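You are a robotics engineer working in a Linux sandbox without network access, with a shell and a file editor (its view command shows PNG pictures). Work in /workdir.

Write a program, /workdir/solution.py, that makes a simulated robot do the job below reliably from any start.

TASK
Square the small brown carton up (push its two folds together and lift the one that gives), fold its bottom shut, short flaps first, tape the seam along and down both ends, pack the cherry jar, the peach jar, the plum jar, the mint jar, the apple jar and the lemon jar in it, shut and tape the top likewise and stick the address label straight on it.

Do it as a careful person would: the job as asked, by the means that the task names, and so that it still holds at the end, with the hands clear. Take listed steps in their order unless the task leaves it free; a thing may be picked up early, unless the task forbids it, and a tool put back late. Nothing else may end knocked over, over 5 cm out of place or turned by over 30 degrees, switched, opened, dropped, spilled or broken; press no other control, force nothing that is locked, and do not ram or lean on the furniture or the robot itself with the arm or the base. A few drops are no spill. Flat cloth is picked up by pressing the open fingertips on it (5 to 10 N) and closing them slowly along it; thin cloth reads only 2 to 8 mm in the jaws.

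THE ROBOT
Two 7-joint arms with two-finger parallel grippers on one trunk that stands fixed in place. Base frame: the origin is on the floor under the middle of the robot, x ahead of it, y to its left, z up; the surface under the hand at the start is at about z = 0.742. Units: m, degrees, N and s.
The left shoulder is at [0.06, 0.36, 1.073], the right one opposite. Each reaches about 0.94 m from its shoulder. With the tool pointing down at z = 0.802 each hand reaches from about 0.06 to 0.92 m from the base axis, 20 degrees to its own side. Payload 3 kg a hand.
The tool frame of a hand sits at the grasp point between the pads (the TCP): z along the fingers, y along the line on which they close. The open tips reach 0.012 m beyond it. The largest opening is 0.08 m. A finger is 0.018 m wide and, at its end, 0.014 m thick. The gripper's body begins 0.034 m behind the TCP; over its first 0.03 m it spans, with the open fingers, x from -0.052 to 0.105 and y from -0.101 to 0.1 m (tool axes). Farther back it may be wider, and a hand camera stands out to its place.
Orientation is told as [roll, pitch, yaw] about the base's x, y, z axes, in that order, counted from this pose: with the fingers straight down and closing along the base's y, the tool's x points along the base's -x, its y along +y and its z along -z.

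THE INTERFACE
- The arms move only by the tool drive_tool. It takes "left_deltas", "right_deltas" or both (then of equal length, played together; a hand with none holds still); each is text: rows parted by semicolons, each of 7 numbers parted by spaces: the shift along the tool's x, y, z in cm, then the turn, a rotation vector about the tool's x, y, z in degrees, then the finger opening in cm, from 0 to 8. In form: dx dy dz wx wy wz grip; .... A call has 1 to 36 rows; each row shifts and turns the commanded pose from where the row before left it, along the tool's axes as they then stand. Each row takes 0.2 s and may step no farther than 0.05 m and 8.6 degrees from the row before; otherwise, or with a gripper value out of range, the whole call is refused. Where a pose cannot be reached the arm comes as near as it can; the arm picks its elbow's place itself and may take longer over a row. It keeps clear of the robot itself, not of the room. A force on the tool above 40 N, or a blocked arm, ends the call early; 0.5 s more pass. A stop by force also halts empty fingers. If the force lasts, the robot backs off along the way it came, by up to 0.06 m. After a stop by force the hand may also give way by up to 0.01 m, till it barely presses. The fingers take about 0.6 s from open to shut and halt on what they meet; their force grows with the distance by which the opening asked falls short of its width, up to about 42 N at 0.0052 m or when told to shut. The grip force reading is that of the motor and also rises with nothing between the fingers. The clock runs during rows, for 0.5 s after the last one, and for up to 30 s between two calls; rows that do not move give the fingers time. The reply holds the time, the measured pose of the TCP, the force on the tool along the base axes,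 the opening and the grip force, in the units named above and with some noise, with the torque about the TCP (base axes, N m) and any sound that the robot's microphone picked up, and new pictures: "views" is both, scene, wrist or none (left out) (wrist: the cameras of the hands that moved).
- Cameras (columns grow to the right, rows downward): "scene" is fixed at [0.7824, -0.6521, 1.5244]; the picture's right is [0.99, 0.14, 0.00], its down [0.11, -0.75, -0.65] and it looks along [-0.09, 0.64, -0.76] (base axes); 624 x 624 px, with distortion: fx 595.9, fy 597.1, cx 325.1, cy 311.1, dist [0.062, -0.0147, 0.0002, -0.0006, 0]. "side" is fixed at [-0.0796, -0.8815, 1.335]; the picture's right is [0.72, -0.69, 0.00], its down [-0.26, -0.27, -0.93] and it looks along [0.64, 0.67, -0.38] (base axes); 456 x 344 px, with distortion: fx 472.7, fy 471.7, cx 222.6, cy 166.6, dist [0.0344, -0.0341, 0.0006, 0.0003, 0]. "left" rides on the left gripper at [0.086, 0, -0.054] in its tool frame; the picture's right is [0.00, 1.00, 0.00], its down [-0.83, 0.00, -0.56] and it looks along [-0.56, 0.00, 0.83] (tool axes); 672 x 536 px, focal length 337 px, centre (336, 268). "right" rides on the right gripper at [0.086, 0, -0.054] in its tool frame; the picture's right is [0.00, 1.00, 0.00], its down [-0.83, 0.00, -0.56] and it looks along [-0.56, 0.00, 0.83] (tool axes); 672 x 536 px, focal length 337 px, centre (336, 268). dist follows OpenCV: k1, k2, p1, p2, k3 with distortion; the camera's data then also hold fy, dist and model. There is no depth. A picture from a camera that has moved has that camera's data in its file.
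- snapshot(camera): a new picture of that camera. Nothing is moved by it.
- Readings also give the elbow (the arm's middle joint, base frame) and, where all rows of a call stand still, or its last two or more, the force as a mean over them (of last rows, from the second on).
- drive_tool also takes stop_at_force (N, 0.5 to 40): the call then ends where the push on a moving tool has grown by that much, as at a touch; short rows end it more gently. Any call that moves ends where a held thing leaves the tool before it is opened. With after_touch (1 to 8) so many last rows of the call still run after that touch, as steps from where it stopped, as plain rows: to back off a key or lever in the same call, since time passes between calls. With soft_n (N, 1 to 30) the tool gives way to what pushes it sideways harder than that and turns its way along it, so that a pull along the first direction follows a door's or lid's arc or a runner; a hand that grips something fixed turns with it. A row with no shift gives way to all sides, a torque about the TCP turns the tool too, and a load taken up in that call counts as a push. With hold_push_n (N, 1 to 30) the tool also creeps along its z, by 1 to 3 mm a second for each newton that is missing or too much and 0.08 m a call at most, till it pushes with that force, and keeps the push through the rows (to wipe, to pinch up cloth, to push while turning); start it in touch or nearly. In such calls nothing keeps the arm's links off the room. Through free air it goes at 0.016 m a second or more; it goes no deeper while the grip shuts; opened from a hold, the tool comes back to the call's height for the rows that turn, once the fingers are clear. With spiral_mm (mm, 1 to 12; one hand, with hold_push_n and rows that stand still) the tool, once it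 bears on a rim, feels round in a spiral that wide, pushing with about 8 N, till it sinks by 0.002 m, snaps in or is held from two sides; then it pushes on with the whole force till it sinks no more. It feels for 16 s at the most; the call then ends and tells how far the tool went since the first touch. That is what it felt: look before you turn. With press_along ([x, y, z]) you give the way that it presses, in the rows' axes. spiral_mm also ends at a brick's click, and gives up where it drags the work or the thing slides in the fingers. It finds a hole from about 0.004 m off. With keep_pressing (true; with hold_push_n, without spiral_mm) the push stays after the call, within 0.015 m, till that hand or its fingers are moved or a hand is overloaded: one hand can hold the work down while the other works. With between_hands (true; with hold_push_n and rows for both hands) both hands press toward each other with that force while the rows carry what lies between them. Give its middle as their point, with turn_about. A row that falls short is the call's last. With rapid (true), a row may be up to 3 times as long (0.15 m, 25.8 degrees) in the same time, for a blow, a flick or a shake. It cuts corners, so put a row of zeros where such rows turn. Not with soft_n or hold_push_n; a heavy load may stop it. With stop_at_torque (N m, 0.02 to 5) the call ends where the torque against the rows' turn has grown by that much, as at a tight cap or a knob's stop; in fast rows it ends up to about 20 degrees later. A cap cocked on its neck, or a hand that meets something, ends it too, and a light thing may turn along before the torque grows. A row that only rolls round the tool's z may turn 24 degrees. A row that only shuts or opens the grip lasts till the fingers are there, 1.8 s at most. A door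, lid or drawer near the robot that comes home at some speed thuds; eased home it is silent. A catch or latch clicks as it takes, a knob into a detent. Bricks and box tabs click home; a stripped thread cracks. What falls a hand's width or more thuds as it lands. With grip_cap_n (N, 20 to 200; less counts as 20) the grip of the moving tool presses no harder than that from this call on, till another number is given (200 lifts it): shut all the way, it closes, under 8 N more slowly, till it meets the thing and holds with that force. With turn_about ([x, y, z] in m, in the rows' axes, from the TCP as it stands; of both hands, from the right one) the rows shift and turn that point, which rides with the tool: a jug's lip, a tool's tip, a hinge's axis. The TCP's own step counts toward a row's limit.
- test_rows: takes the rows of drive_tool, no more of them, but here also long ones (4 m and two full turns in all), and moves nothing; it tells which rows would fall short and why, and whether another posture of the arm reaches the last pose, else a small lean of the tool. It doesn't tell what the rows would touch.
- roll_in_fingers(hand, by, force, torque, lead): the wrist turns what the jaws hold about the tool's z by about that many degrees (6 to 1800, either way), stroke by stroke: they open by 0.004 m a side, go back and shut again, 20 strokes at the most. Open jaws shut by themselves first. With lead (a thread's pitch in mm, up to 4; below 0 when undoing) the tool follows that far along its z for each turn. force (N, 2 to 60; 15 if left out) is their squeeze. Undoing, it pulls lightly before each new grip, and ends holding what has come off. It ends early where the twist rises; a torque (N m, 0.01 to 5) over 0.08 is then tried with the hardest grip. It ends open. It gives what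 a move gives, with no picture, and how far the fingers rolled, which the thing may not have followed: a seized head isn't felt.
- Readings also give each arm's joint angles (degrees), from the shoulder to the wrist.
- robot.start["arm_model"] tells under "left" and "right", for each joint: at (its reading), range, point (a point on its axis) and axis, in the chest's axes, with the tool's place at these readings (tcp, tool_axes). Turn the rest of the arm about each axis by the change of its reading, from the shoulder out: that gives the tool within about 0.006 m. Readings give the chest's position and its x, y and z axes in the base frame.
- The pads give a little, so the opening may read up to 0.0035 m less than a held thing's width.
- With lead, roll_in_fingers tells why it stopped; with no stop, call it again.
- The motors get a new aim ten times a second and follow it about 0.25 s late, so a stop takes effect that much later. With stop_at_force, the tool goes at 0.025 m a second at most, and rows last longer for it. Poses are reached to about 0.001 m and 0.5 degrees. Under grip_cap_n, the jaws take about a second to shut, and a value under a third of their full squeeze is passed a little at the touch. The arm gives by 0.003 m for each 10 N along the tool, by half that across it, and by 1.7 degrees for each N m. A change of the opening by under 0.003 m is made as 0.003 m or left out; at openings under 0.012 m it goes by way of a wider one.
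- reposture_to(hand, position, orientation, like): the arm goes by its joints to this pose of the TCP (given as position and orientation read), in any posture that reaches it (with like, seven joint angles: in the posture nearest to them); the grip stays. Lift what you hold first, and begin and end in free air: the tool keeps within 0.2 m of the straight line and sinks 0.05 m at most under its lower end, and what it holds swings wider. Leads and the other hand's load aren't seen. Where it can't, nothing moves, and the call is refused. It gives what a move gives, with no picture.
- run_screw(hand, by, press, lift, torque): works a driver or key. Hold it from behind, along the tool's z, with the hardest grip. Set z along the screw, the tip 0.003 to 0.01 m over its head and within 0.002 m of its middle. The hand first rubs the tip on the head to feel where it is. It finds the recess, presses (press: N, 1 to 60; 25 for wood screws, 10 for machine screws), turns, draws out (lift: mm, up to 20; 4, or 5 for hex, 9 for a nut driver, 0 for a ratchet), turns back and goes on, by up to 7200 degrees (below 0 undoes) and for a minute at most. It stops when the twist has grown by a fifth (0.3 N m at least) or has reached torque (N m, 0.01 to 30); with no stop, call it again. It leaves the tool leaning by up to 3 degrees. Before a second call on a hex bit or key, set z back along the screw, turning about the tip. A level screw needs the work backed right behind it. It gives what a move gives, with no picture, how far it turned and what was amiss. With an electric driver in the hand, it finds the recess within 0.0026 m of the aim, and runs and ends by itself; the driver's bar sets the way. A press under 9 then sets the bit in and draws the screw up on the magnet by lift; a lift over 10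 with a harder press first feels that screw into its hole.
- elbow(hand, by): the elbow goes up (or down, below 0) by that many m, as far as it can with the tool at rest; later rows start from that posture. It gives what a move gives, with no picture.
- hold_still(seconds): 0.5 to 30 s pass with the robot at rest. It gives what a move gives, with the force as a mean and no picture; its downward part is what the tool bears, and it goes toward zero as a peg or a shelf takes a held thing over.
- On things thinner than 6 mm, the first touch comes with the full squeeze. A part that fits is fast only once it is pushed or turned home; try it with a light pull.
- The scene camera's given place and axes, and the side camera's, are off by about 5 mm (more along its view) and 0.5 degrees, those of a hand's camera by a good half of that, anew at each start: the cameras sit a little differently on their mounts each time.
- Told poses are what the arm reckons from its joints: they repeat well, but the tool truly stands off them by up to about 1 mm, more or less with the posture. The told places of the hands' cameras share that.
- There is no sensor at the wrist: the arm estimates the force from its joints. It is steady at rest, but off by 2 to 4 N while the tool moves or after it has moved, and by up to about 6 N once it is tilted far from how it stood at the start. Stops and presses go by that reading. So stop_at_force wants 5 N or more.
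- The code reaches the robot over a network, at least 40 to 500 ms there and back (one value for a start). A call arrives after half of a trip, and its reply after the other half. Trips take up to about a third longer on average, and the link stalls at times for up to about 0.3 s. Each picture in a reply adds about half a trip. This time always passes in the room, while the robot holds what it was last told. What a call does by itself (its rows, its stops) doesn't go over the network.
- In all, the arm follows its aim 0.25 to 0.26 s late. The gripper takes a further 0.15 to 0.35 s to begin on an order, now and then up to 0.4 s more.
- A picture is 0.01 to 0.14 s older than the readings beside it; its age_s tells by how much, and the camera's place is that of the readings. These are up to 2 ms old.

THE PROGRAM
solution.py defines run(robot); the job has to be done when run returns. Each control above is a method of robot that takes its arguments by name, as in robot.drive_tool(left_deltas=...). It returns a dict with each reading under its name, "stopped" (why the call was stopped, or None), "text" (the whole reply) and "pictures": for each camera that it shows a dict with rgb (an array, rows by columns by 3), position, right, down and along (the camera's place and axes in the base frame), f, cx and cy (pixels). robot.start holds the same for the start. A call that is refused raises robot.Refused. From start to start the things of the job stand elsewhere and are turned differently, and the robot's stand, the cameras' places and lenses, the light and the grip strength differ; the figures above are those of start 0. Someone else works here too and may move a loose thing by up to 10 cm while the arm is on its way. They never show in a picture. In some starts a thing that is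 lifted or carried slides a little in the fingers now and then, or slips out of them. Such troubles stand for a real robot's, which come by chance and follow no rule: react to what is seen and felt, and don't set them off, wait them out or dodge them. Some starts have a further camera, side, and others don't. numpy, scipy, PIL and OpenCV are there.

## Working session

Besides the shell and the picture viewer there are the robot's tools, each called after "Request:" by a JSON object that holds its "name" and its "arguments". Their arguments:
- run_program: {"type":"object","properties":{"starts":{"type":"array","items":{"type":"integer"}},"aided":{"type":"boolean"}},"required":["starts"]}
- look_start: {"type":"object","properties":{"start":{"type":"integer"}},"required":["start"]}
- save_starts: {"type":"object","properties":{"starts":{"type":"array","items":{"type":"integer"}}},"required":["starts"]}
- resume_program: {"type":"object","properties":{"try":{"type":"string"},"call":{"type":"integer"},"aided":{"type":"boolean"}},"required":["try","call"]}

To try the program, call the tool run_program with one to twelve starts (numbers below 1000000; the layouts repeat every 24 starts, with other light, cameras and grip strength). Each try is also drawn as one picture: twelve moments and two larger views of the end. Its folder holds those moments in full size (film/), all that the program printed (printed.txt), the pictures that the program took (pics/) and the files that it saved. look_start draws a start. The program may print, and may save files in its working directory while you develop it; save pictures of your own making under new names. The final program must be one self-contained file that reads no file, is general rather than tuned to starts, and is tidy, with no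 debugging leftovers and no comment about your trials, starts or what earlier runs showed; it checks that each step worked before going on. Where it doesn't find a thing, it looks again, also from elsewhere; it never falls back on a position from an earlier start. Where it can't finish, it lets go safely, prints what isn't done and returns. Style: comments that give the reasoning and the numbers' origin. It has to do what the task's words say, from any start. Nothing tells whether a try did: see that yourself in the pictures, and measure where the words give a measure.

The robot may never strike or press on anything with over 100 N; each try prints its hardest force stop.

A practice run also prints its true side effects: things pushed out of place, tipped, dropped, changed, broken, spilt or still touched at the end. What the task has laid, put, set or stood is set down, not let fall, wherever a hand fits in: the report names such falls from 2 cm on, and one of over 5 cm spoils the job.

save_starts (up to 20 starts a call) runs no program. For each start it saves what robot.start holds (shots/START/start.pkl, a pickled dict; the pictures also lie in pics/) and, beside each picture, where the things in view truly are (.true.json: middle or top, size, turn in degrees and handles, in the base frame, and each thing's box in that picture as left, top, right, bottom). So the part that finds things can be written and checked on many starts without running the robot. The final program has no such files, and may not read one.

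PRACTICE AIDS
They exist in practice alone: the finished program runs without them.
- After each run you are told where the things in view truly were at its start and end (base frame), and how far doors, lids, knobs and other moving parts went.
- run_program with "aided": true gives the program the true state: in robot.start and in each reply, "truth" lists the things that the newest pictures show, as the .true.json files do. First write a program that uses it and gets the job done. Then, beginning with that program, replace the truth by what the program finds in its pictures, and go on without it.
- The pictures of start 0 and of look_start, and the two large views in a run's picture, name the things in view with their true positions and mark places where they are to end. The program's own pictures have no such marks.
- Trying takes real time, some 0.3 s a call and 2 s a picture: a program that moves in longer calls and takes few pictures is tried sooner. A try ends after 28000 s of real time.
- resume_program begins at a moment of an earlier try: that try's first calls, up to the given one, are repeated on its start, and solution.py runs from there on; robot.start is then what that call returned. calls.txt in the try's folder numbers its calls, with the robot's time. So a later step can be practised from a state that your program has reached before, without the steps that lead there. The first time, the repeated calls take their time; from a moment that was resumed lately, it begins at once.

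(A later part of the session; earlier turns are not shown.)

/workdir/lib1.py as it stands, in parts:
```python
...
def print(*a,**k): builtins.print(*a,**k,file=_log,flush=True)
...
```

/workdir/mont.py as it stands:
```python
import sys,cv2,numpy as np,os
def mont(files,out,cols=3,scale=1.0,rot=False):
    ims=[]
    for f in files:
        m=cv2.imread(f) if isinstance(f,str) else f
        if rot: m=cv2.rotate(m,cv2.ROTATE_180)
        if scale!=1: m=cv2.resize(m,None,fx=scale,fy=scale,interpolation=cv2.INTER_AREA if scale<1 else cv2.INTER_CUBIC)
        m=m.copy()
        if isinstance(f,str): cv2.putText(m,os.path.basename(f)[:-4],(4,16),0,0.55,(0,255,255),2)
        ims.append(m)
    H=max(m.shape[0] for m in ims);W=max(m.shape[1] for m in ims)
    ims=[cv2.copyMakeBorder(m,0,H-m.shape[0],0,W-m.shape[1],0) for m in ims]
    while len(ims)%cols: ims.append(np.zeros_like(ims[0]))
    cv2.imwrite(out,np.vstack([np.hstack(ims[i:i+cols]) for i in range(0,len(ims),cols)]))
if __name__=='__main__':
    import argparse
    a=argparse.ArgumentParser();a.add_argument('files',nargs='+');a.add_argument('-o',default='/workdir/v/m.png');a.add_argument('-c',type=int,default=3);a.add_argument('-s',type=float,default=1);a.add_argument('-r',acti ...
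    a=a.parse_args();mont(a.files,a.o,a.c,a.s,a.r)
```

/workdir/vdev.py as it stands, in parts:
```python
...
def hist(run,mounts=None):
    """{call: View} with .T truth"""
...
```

```bash
cd /workdir; python3 - <<'E'
import cv2
from mont import mont
ims=[cv2.resize(cv2.imread(f'runs/059_start14/pics/{n}_scene.png')[130:430,60:360],None,fx=2,fy=2,interpolation=cv2.INTER_CUBIC) for n in (199,201,203,205)]
mont(ims,'v/m.png',cols=2,scale=1,rot=False)
E
for r in 058_start12 058_start16 058_start18 056_start2; do grep -c rip runs/$r/log.txt; done; Q=1 ./C 058_start16 "STEP 5" "/STEP 6/" | sed -n '9,50p' | cut -c1-120
```

```text
13
6
7
13
150 :1193  |l .726,.508,.922 lag 1.0,-1.4,0.8 g21.9 
151 :1223  |l .440,.067,1.155 lag 2.1,-1.1,1.1 g21.9 
152 :1224  |l .456,-.013,1.042 lag 2.2,-1.6,1.9 g21.9 
153 :1202  |l .463,-.010,1.042 lag 1.3,-1.3,1.5 g21.9 
154 :1205  |l .465,-.009,1.042 lag 1.6,-1.3,1.2 g21.9 
155 :1205  |l .466,-.008,1.042 lag 1.2,-1.2,1.1 g21.9 
156 :1205  |l .469,-.007,1.042 lag 1.5,-1.0,1.1 g21.9 
157 :1205  |l .470,-.007,1.042 lag 0.8,-1.2,1.0 g21.9 
158 :1205  |l .471,-.007,1.041 lag 0.8,-1.7,0.8 g21.9 
159 :1227  |l .473,-.006,1.042 lag 0.6,-1.5,1.1 g21.9 
160 :1228  |l .474,-.006,1.084 lag 1.2,-1.5,1.2 g21.9 heard: rip 
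161 :1231  |l .519,.011,1.114 lag 1.2,-0.4,1.1 g21.9 
162 :1202  |l .520,.011,1.115 lag 1.8,-0.7,1.2 g21.9 
163 :1205  |l .520,.012,1.114 lag 1.6,-0.6,1.6 g21.9 
164 :1205  |l .520,.011,1.112 lag 1.1,-0.7,2.1 g21.9 heard: rip 
165 :1205  |l .520,.011,1.112 lag 1.5,-1.0,4.1 g21.9 
166 :1234  |l .541,.018,1.112 lag 0.7,-2.0,4.0 g21.9 heard: rip 
167 :1237  |r .639,-.017,.925 lag 0.7,-0.6,5.0 g80.1 
168 :1240  |l .806,.116,1.069 lag 0.8,-0.3,0.7 g21.9 heard: rip, rip, rip, rip 
169 :1242  |l .837,.127,1.061 lag 0.3,-1.1,0.6 g21.9 heard: rip 
170 :1202  |l .838,.128,1.043 lag 0.4,-0.7,0.7 g21.9 
171 :1205  |l .837,.127,1.042 lag 1.1,-0.2,0.3 g21.9 
172 :1205  |l .836,.127,1.043 lag 1.9,0.0,0.9 g21.9 
173 :1244  |l .835,.126,1.005 lag 1.8,-0.5,1.6 g22.2 
174 :1246  |l .824,.123,1.012 lag 1.4,-0.5,0.7 g22.2 
175 :1246  |l .815,.119,1.019 lag 1.5,-0.3,1.1 g22.2 heard: snap 
176 :1250  |l .787,.110,1.131 lag 1.6,0.2,1.0 g22.2 
177 :1251  |l .599,.147,1.175 lag 0.9,-0.4,1.0 g21.9 
178 :1254  |l .725,.507,.871 lag -0.0,-1.9,0.3 g21.9 
179 :1255  |l .724,.507,.791 lag -0.3,-1.6,0.2 g21.9 
180 :1256  |l .724,.507,.771 lag -0.8,-1.7,-0.1 g21.9 
181 :1257  |l .725,.508,.771 lag 0.1,-1.3,0.3 g50.1 
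182 :1258  |l .724,.508,.971 lag -0.3,-1.3,0.3 g50.1 
183 :1259  |r .639,-.018,1.025 lag 0.4,-1.4,-0.2 g80.1 
184 :810 RP |r .663,-.084,1.068 lag -0.2,-0.1,-0.2 g80.1 
185 :810 RP |l .568,.179,1.068 lag 0.2,-0.2,-0.1 g50.1 
186 :898  |l .571,.170,1.058 lag -0.3,0.1,-0.1 g80.1 |r .660,-.075,1.059 lag 0.1,-0.1,0.3 g80.1 
  LOC find_box:887 top_outline .6137 .0475 20.0 [84.9 85.2  1.2] share 0.95
      TRUTH box .6135 .0465 .8630 psi 20.0 age 0 ctn [.638, -.026, .863] y20.0 t90 ribo 90 babo 90 riwa 88 lebo 90 bawa 
    TRUTH box .6135 .0465 .8630 psi 20.0 age 0 ctn [.638, -.026, .863] y20.0 t90 ribo 90 babo 90 riwa 88 lebo 90 bawa 92
== STEP 6 turn the carton over (call 190, t 337)
```

View /workdir/v/m.png

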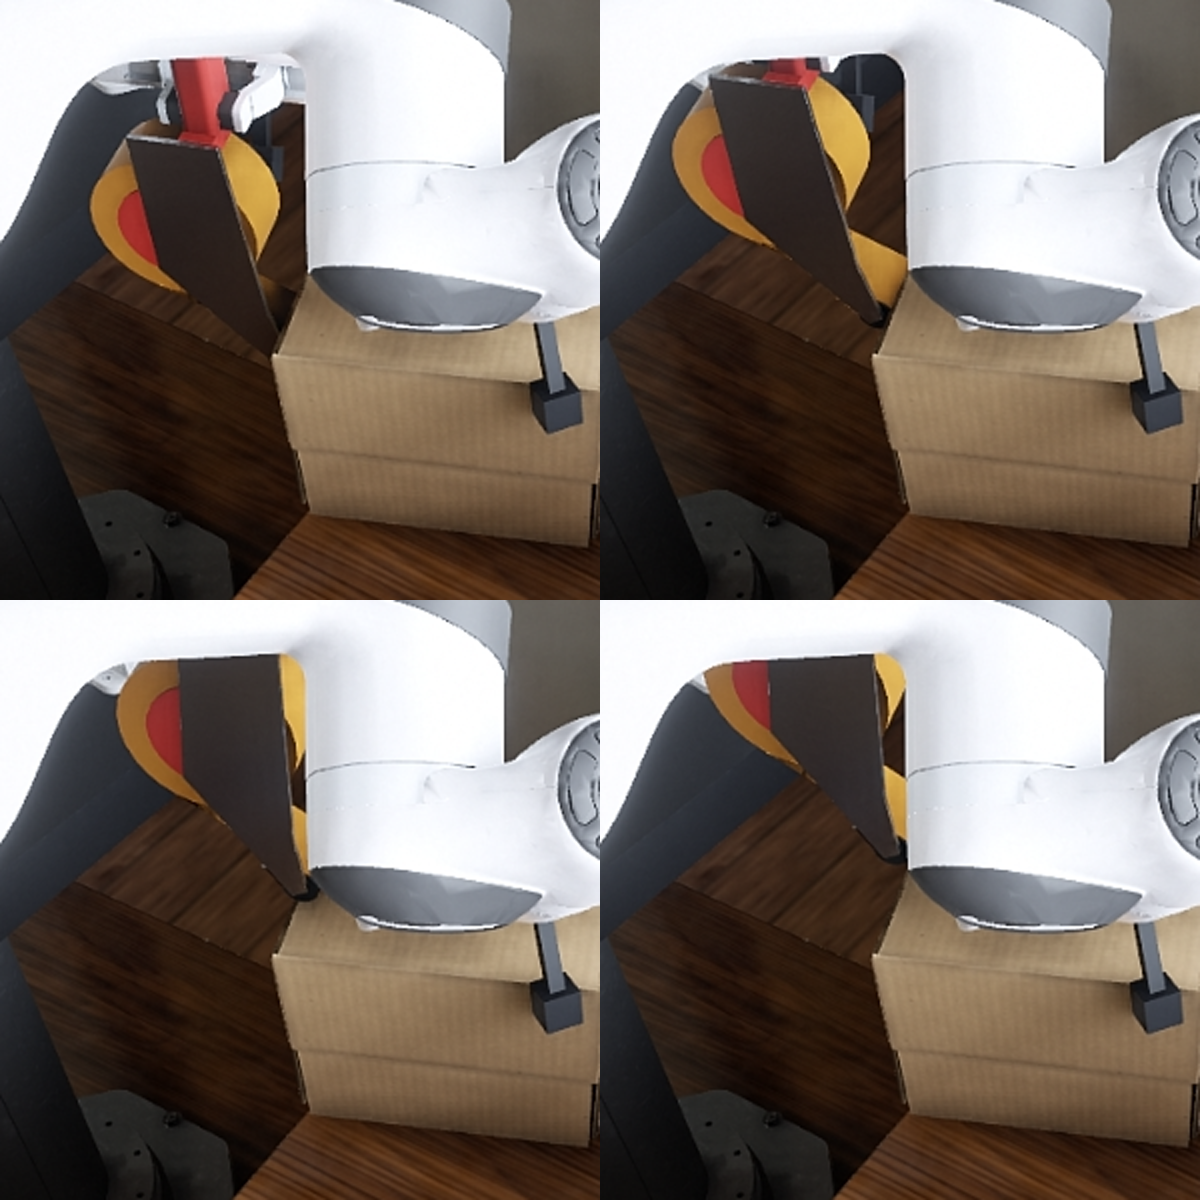

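```bash
cd /workdir; for r in 056_start2 058_start12; do echo "## $r"; ./L $r | sed -n '/STEP 10/,/STEP 11/p' | grep -E "feel|tape:12[2345]" | sed -E 's/ q[-0-9,]+//; s/0\.([0-9]{3})/.\1/g' | cut -c1-120 | head -30; done; sed -n '/^GUN/,/^def /p' sim.py | head -12
```

```text
## 056_start2
329 tape:1223  |l .426,.038,1.080 lag -0.1,1.2,0.1 F 0,-3,-10 g22.1 
330 tape:1224  |l .443,-.041,.967 lag -0.7,0.7,0.6 F -0,-3,-10 g22.1 
331 feel:1202  |l .450,-.038,.966 lag -0.6,1.4,-0.2 F -2,-4,-9 g22.1 
332 feel:1205  |l .452,-.037,.966 lag -0.6,1.1,-0.4 F -3,-2,-10 g22.1 
333 feel:1205  |l .455,-.037,.966 lag 0.0,0.7,-0.2 F -2,-3,-10 g22.1 
334 feel:1205  |l .456,-.036,.967 lag -0.8,1.2,0.0 F -1,-4,-10 g22.1 
335 feel:1205  |l .458,-.036,.967 lag -0.2,0.6,0.0 F -2,-3,-10 g22.1 
336 feel:1205  |l .460,-.035,.966 lag -0.6,0.8,-0.3 F -2,-5,-8 g22.1 
337 feel:1205  |l .462,-.034,.966 lag -0.6,1.0,-0.2 F -2,-3,-9 g22.1 
338 feel:1205  |l .464,-.034,.966 lag -0.4,0.3,-0.4 F -2,-4,-11 g22.1 
339 feel:1205  |l .466,-.033,.966 lag -0.3,0.8,-0.1 F -3,-3,-11 g22.1 
340 feel:1205  |l .467,-.032,.966 lag -0.6,1.2,-0.6 F -3,-4,-10 g22.1 
341 feel:1205  |l .469,-.032,.967 lag -0.4,0.7,0.0 F -3,-3,-9 g22.1 
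342 feel:1205  |l .471,-.031,.966 lag -0.6,0.5,-0.3 F -3,-3,-10 g22.1 
343 tape:1227  |l .472,-.030,.966 lag -1.2,0.3,-0.3 F -6,-5,-10 g22.1 
344 tape:1228  |l .472,-.030,1.008 lag -1.1,0.2,-0.7 F -5,-3,-11 g22.1 heard: rip, snap, rip 
345 tape:1231  |l .517,-.013,1.039 lag -0.5,0.8,-0.1 F -2,-4,-8 g22.1 heard: rip 
346 feel:1202  |l .519,-.013,1.040 lag -0.4,0.7,-0.6 F 0,-5,-10 g22.1 
347 feel:1205  |l .518,-.013,1.039 lag -0.9,0.7,0.7 F -1,-5,-5 g22.1 
348 feel:1205  |l .519,-.013,1.039 lag -0.3,0.5,2.7 F -3,-1,2 g22.1 
349 tape:1234  |l .540,-.005,1.039 lag -0.7,0.3,2.4 F -4,-3,1 g22.1 heard: rip 
350 tape:1237  |r .628,-.046,.852 lag -0.1,-1.4,5.5 F -3,-3,14 g79.9 
351 tape:1240  |l .803,.095,.996 lag -1.1,-0.1,-0.7 F -2,-3,-5 g21.8 heard: rip, rip, rip, rip 
352 tape:1242  |l .835,.107,.985 lag -0.9,-0.1,-1.1 F -1,-3,-11 g22.1 heard: rip 
353 feel:1202  |l .836,.107,.967 lag -0.8,0.2,-0.8 F -1,-3,-6 g22.1 
354 feel:1205  |l .834,.106,.967 lag -0.5,-0.2,-0.8 F 0,-3,-9 g22.1 
355 feel:1205  |l .833,.106,.967 lag -0.1,0.1,-1.4 F 2,-3,-10 g22.1 
356 tape:1244  |l .832,.106,.928 lag 0.6,0.7,-0.6 F 2,-1,-8 g22.1 heard: snap, rip 
357 tape:1246  |l .822,.102,.936 lag 0.5,0.7,-0.7 F 2,-1,-10 g22.1 heard: rip 
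358 tape:1246  |l .812,.099,.944 lag 0.2,0.8,0.3 F 3,-3,-11 g22.1 heard: snap 
## 058_start12
364 tape:1223  |l .442,.081,1.081 lag -0.7,1.2,1.0 F -1,-2,-7 g22.1 
365 tape:1224  |l .465,.004,.966 lag -0.4,1.5,-0.2 F -1,-4,-6 g22.1 
366 feel:1202  |l .472,.006,.967 lag -0.7,1.0,0.7 F -2,-5,-7 g22.1 
367 feel:1205  |l .474,.008,.967 lag -0.6,1.4,0.7 F -1,-4,-7 g22.1 
368 feel:1205  |l .476,.009,.967 lag -0.0,1.5,0.5 F -1,-4,-8 g22.1 
369 feel:1205  |l .477,.009,.967 lag -0.6,1.1,0.5 F -1,-4,-8 g22.1 
370 feel:1205  |l .480,.010,.967 lag -0.1,1.4,0.4 F -1,-4,-8 g22.1 
371 feel:1205  |l .481,.011,.967 lag -0.7,1.2,0.6 F -1,-4,-8 g22.1 
372 feel:1205  |l .483,.012,.967 lag -0.5,1.1,0.4 F -3,-5,-7 g22.1 
373 feel:1205  |l .484,.012,.967 lag -1.3,0.9,0.5 F -4,-6,-8 g22.1 
374 tape:1227  |l .486,.013,.967 lag -1.3,0.6,0.0 F -6,-6,-7 g22.1 heard: rip 
375 tape:1228  |l .485,.012,1.009 lag -1.6,0.2,0.8 F -4,-3,-8 g22.1 heard: snap, rip 
376 tape:1231  |l .530,.033,1.040 lag -0.4,1.5,0.7 F -2,-3,-8 g22.1 
377 feel:1202  |l .530,.033,1.040 lag -0.7,1.1,-0.0 F -3,-3,-7 g22.1 
378 feel:1205  |l .531,.033,1.039 lag -0.1,0.9,0.6 F -2,-3,-6 g22.1 
379 feel:1205  |l .531,.033,1.039 lag -0.3,0.9,2.6 F -3,-3,1 g22.1 heard: rip 
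380 tape:1234  |l .551,.042,1.039 lag -0.6,0.3,2.9 F -2,-4,-0 g22.1 heard: rip 
381 tape:1237  |r .651,.011,.852 lag 1.1,-0.7,5.7 F -2,-2,15 g80.1 
382 tape:1240  |l .809,.160,.996 lag -0.4,1.1,0.6 F -0,-3,-2 g21.8 heard: rip, rip, rip, rip 
383 tape:1242  |l .839,.173,.986 lag -0.1,0.6,-0.6 F -2,-3,-5 g22.1 heard: rip 
384 feel:1202  |l .840,.173,.968 lag -0.1,-0.1,-0.3 F -2,-2,-6 g22.1 
385 feel:1205  |l .838,.173,.968 lag -0.0,1.1,-0.5 F 1,-1,-5 g22.1 
386 feel:1205  |l .837,.173,.968 lag 0.7,1.1,0.1 F 2,-0,-5 g22.1 
387 tape:1244  |l .836,.172,.929 lag 0.7,1.4,-0.1 F 3,-2,-5 g22.1 heard: rip, snap, rip 
388 tape:1246  |l .826,.168,.937 lag 0.5,1.1,0.3 F 3,-3,-9 g22.1 
389 tape:1246  |l .817,.164,.944 lag 0.7,1.4,0.2 F 2,-2,-7 g22.1 heard: snap 
390 tape:1250  |l .788,.150,1.055 lag -0.5,-0.1,-0.6 F -0,-2,-8 g22.1 
391 tape:1251  |l .597,.173,1.100 lag 0.0,0.8,0.1 F -1,-2,-8 g22.1 
392 tape:1254  |l .758,.496,.873 lag 1.0,0.8,1.9 F -1,-4,-4 g22.1 
393 tape:1255  |l .758,.496,.792 lag 0.8,1.3,1.5 F -2,-4,-3 g22.1 
GUN=np.vstack([boxpts((-.11,.015),(-.011,.011),(-.018,.018)),boxpts((.0,.125),(-.045,.015),(.022,.028)),np.array([[.081+.051*np.cos(t),-.023+.051*np.sin(t),z] for t in np.linspace(0,6.28,30) for z in(-.026,0,.022)]),boxpts((.125,.194),(.01,.047),(-.027,.028))])
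def clear(ql,qr,extra=None,g=(0.022,0.08)):
```

```bash
cd /workdir; python3 - <<'E'
from vdev import *
H=hist('059_start14'); print([(n,v.hand) for n,v in H.items()])
H2=hist('058_start16'); print([(n,v.hand) for n,v in H2.items()][-14:])
vs=list(H.values())
ims=[np.ascontiguousarray(np.nan_to_num(v.rgb,nan=60).astype(np.uint8)[...,::-1]) for v in vs]
mont(ims,'v/m.png',cols=2,scale=1,rot=False)
E
```

```text
Traceback (most recent call last):
  File "<stdin>", line 2, in <module>
  File "/workdir/vdev.py", line 37, in hist
    mounts=mounts or ckpt(run)['arms']['mounts']; out={}
                     ~~~~^^^^^
  File "/workdir/vdev.py", line 32, in ckpt
    f=sorted(glob.glob(f'/workdir/runs/{run}/ck*.pkl'),key=lambda f:int(f.split('ck')[-1][:-4]))[-1] if i is None else f'/workdir/runs/{run}/ck{i}.pkl'
      ~~~~~~~~~~~~~~~~~~~~~~~~~~~~~~~~~~~~~~~~~~~~~~~~~~~~~~~~~~~~~~~~~~~~~~~~~~~~~~~~~~~~~~~~~~^^^^
IndexError: list index out of range
```

```bash
cd /workdir && ls && wc -l src/*.py
```

```text
C
L
__pycache__
crop.py
devtail.py
ed.py
exp.py
fake.py
kin.py
lg
lib0.py
lib1.py
lib2.py
log.txt
mk
mont.py
pics
rp
runs
shots
sim.py
solution.py
src
start0
t1.py
t2.py
tr.py
v
vdev.py
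vt.py
   98 src/a_base.py
  319 src/b_see.py
  171 src/c_arms.py
   82 src/d_room.py
  108 src/e_poses.py
  667 src/f_job.py
 1445 total
```

```bash
cd /workdir && cat src/a_base.py src/c_arms.py
```

```text
"""Squares up a flat carton, tapes it, packs six jars in it, shuts it and labels it.

Units are metres and degrees, finger openings in moves are in cm. All is found with the two hand
cameras; contact is felt as lag, the distance by which a compliant arm stays behind its aim.
"""
import warnings
from contextlib import suppress
from itertools import product

import cv2
import numpy as np
from scipy.optimize import least_squares, linear_sum_assignment
from scipy.spatial.transform import Rotation

warnings.filterwarnings("ignore")  # gimbal lock of level hands, means over hidden pixels

X, Y, Z = np.eye(3)
HANDS = ("left", "right")
SIDE = {"left": 1, "right": -1}
TABLE = 0.742  # height of the work surface, from the robot's description
TIP = 0.012    # the fingertips reach this far beyond the TCP

# Sizes of the things, as they measure in the pictures.
HALF_L, HALF_W = 0.107, 0.0765  # from the carton's middle to the middle of its walls
WALL_H, FLAP, CARD = 0.09, 0.076, 0.003
JAR_R, JAR_H = 0.023, 0.056
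LID_RING = 0.0146               # radius of the coloured ring on a lid
LABEL_L, LABEL_W = 0.114, 0.076
LABEL_Z = TABLE + 0.075         # the label lies on top of its feeder


class Trouble(Exception):
    """A step did not work."""


class Slipped(Trouble):
    """A held thing left the fingers."""


def other(hand):
    return HANDS[hand == "left"]


def vec(*values):
    return np.array(values, float)


def sin(angle):
    return np.sin(np.radians(angle))


def cos(angle):
    return np.cos(np.radians(angle))


def norm(v):
    return np.linalg.norm(v, axis=-1)


def turn(axis, angle):
    return Rotation.from_rotvec(np.asarray(axis, float) / norm(axis) * np.radians(angle)).as_matrix()


DOWN = np.diag([-1.0, 1.0, -1.0])  # the tool's axes at orientation [0, 0, 0]


def down(yaw=0.0, roll=0.0, pitch=0.0):
    """Fingers down and turned by yaw, then leant about the base's x (roll) and y (pitch)."""
    return turn(Y, pitch) @ turn(X, roll) @ turn(Z, yaw) @ DOWN


def box_corners(xs, ys, zs):
    return np.array([(x, y, z) for x in xs for y in ys for z in zs], float)


class Frame:
    """A level frame: a runs along the heading, n to its left, h up."""

    def __init__(self, x, y, heading, z):
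        self.origin, self.heading = vec(x, y, z), heading
        self.axes = turn(Z, heading)
        self.along, self.left = self.axes[:, 0], self.axes[:, 1]

    def at(self, a, n, h=0.0):
        return self.origin + self.axes @ vec(a, n, h)

    def world(self, points):
        return self.origin + points @ self.axes.T

    def local(self, points):
        return (points - self.origin) @ self.axes

    def down(self, yaw=0.0, roll=0.0, pitch=0.0):
        return self.axes @ down(yaw, roll, pitch)

    @property
    def pose(self):
        return vec(*self.origin[:2], self.heading)


# ---------------------------------------------------------------- moving

SHOULDER = {"left": vec(0.06, 0.36, 1.073), "right": vec(0.06, -0.36, 1.073)}


class Pose:
    """Where a hand is to be: the TCP's place, the tool's axes and the finger opening."""

    def __init__(self, place, axes, grip):
        self.place, self.axes, self.grip = np.array(place, float), axes, grip

    def __add__(self, shift):
        return Pose(self.place + shift, self.axes, self.grip)

    def __sub__(self, shift):
        return self + -shift

    def opened(self, grip):
        return Pose(self.place, self.axes, grip)

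    def raised_to(self, z):
        return self + Z * max(z - self.place[2], 0)

    def turned(self, rotation, pivot):
        return Pose(pivot + rotation @ (self.place - pivot), rotation @ self.axes, self.grip)

    def world(self, points):
        return self.place + points @ self.axes.T


def point_at(place, point, axes, grip):
    """The pose that brings a point which rides with the tool to a place."""
    return Pose(place - axes @ point, axes, grip)


def touching(place, normal, axes, grip):
    """The pose in which the fingertips' nearest corners just touch a plane at a place."""
    half = grip / 200
    corners = box_corners((-0.009, 0.009), (-half - 0.014, -half, half, half + 0.014), (TIP,)) @ axes.T
    heights = corners @ normal
    nearest = np.average(corners, 0, np.exp((heights.min() - heights) / 0.002))
    return Pose(place - nearest - normal * (heights.min() - nearest @ normal), axes, grip)


def hand_parts(grip):
    """The hand as convex parts in tool axes, from the robot's description and its pictures."""
    xs, half = (-0.009, 0.009), grip / 200
    finger = np.vstack([box_corners(xs, (half, half + 0.014), (TIP, 0)),
                        box_corners(xs, (half, half + 0.013, half + 0.026), (-0.02, -0.034))])
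    boxes = [((-0.031, 0.031), (-0.05, 0.05), (-0.1, -0.034)), ((-0.022, 0.022), (-0.101, 0.101), (-0.1, -0.034)),
             ((-0.052, -0.028), (-0.016, 0.016), (-0.077, -0.04)),   # a lump opposite the camera
             ((0.079, 0.105), (-0.013, 0.013), (-0.075, -0.049)),    # the camera
             ((0.03, 0.08), (-0.01, 0.01), (-0.085, -0.07)),         # its bracket
             ((-0.045, 0.045), (-0.045, 0.045), (-0.25, -0.1))]      # the wrist
    return [finger, finger * (1, -1, 1)] + [
        box_corners(*(np.linspace(low, high, int((high - low) / 0.02) + 2) for low, high in box)) for box in boxes]


def spare_reach(hand, pose):
    """By the arm's model the wrist lies 0.21 m behind the TCP and 0.088 m aside, up to 0.719 m from the shoulder."""
    way = (pose.world(-0.21 * Z) - SHOULDER[hand]) @ pose.axes
    return 0.719 - np.hypot(way[2], norm(way[:2]) - 0.088)


def bearing(hand, place):
    away = place - SHOULDER[hand]
    return np.degrees(np.arctan2(away[1], away[0]))


def yaw_of(hand, pose):
    """The yaw of a hand that points about down, within the turn that its last joint allows (-209 to 119)."""
    yaw, middle = np.degrees(np.arctan2(-pose.axes[0, 1], pose.axes[1, 1])), bearing(hand, pose.place) - 45 * SIDE[hand]
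    return middle + (yaw - middle + 180) % 360 - 180


class Arms:
    """Drives the hands through poses. Rows chain from the aim, not from the reading, so a push is kept up."""

    def __init__(self, robot):
        self.robot, self.reply = robot, robot.start
        self.aim = {hand: self.reading(hand) for hand in HANDS}
        self.mounts = {hand: np.zeros(6) for hand in HANDS}
        self.sounds = ""

    def reading(self, hand):
        axes = Rotation.from_euler("xyz", self.reply[hand + "_orientation"], degrees=True).as_matrix() @ DOWN
        return Pose(self.reply[hand + "_position"], axes, min(100 * self.opening(hand), 8))

    def opening(self, hand):
        return max(self.reply[hand + "_opening"], 0)

    def lag(self, hand, point=np.zeros(3)):
        """How far a point of the tool stays from its aim: about 0.5 mm for each newton."""
        return self.reading(hand).world(point) - self.aim[hand].world(point)

    def note(self, reply, hands, expected_stop=False):
        self.reply = reply
        self.sounds += " ".join(line for line in reply["text"].split("\n") if "heard" in line)
        failed = reply["stopped"] or next((line for line in reply["text"].split("\n") if "short by" in line), None)
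        for hand in hands if failed else ():
            self.aim[hand] = self.reading(hand).opened(self.aim[hand].grip)
        if failed and not (expected_stop and reply["stopped"]):
            raise (Slipped if "left the tool" in failed else Trouble)(failed)

    def go(self, hand, *poses, **options):
        self.together({hand: poses}, **options)

    def both(self, poses_of, **options):
        self.together({hand: poses_of(hand) for hand in HANDS}, **options)

    def together(self, ways, step=0.04, swing=8.0, wait=0, **options):
        """Straight from pose to pose, at most step and swing a row, then wait rows at rest."""
        stops = {hand: [self.aim[hand]] for hand in ways}
        for goals in zip(*ways.values()):
            legs = [(hand, stops[hand][-1], goal) for hand, goal in zip(ways, goals)]
            turns = [Rotation.from_matrix(start.axes.T @ goal.axes) for _, start, goal in legs]
            count = max(1, *(norm(goal.place - start.place) / step for _, start, goal in legs),
                        *(np.degrees(rotation.magnitude()) / swing for rotation in turns))
            for share in np.linspace(0, 1, int(np.ceil(count - 1e-6)) + 1)[1:]:
                for (hand, start, goal), rotation in zip(legs, turns):
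                    axes = start.axes @ Rotation.from_rotvec(rotation.as_rotvec() * share).as_matrix()
                    stops[hand].append(Pose(start.place + (goal.place - start.place) * share, axes, goal.grip))
        stops = {hand: poses + poses[-1:] * wait for hand, poses in stops.items()}
        for first in range(0, len(next(iter(stops.values()))) - 1, 36):
            rows = {}
            for hand, poses in stops.items():
                part = poses[first:first + 37]
                rows[hand + "_deltas"] = "; ".join(map(self.row, part, part[1:]))
                self.aim[hand] = part[-1]
            self.note(self.robot.drive_tool(**rows, **options), ways, "stop_at_force" in options)
            if self.reply["stopped"]:
                break

    @staticmethod
    def row(start, goal):
        rotation = Rotation.from_matrix(start.axes.T @ goal.axes).as_rotvec(degrees=True)
        return " ".join(f"{value:.4f}" for value in (*100 * (goal.place - start.place) @ start.axes, *rotation, goal.grip))

    def shift(self, hand, by, **options):
        self.go(hand, self.aim[hand] + by, **options)

    def set_grip(self, hand, grip, **options):
        self.go(hand, self.aim[hand].opened(grip), wait=2, **options)

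    def repose(self, hand, pose, like=None):
        """Through free air by the joints, into the posture nearest to like; else elbow up."""
        if like is None:
            heading = -SIDE[hand] * bearing(hand, pose.place)
            like = (heading, 15, 0, 115, 0, 52, heading + SIDE[hand] * yaw_of(hand, pose))
        orientation = Rotation.from_matrix(pose.axes @ DOWN).as_euler("xyz", degrees=True)
        self.note(self.robot.reposture_to(hand=hand, position=pose.place.tolist(), orientation=orientation.tolist(),
                                          like=[float(angle) for angle in like]), [hand])
        self.aim[hand] = self.reading(hand).opened(self.aim[hand].grip)

    def view(self, hand, picture, held=()):
        """A picture with both hands, the other forearm and what is held (corners in tool axes) blanked out."""
        margin = box_corners(*[(-0.004, 0.004)] * 3)
        hiding = [self.reading(hand).world(part) for part in held]
        for each in HANDS:
            pose = self.reading(each)
            parts = hand_parts(pose.grip)[:5 if each == hand else None]  # the rest lies behind its own camera
            hiding += [pose.world((part[:, None] + margin).reshape(-1, 3)) for part in parts]
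            if each != hand:
                joints = (pose.world(-0.21 * Z), self.reply[each + "_elbow"])
                hiding.append(np.vstack([joint + box_corners(*[(-0.07, 0.07)] * 3) for joint in joints]))
        return View(hand, picture, hiding, self.mounts[hand])

    def look(self, *hands, held=()):
        return [self.view(hand, self.robot.snapshot(camera=hand)["pictures"][hand], held) for hand in hands]
```

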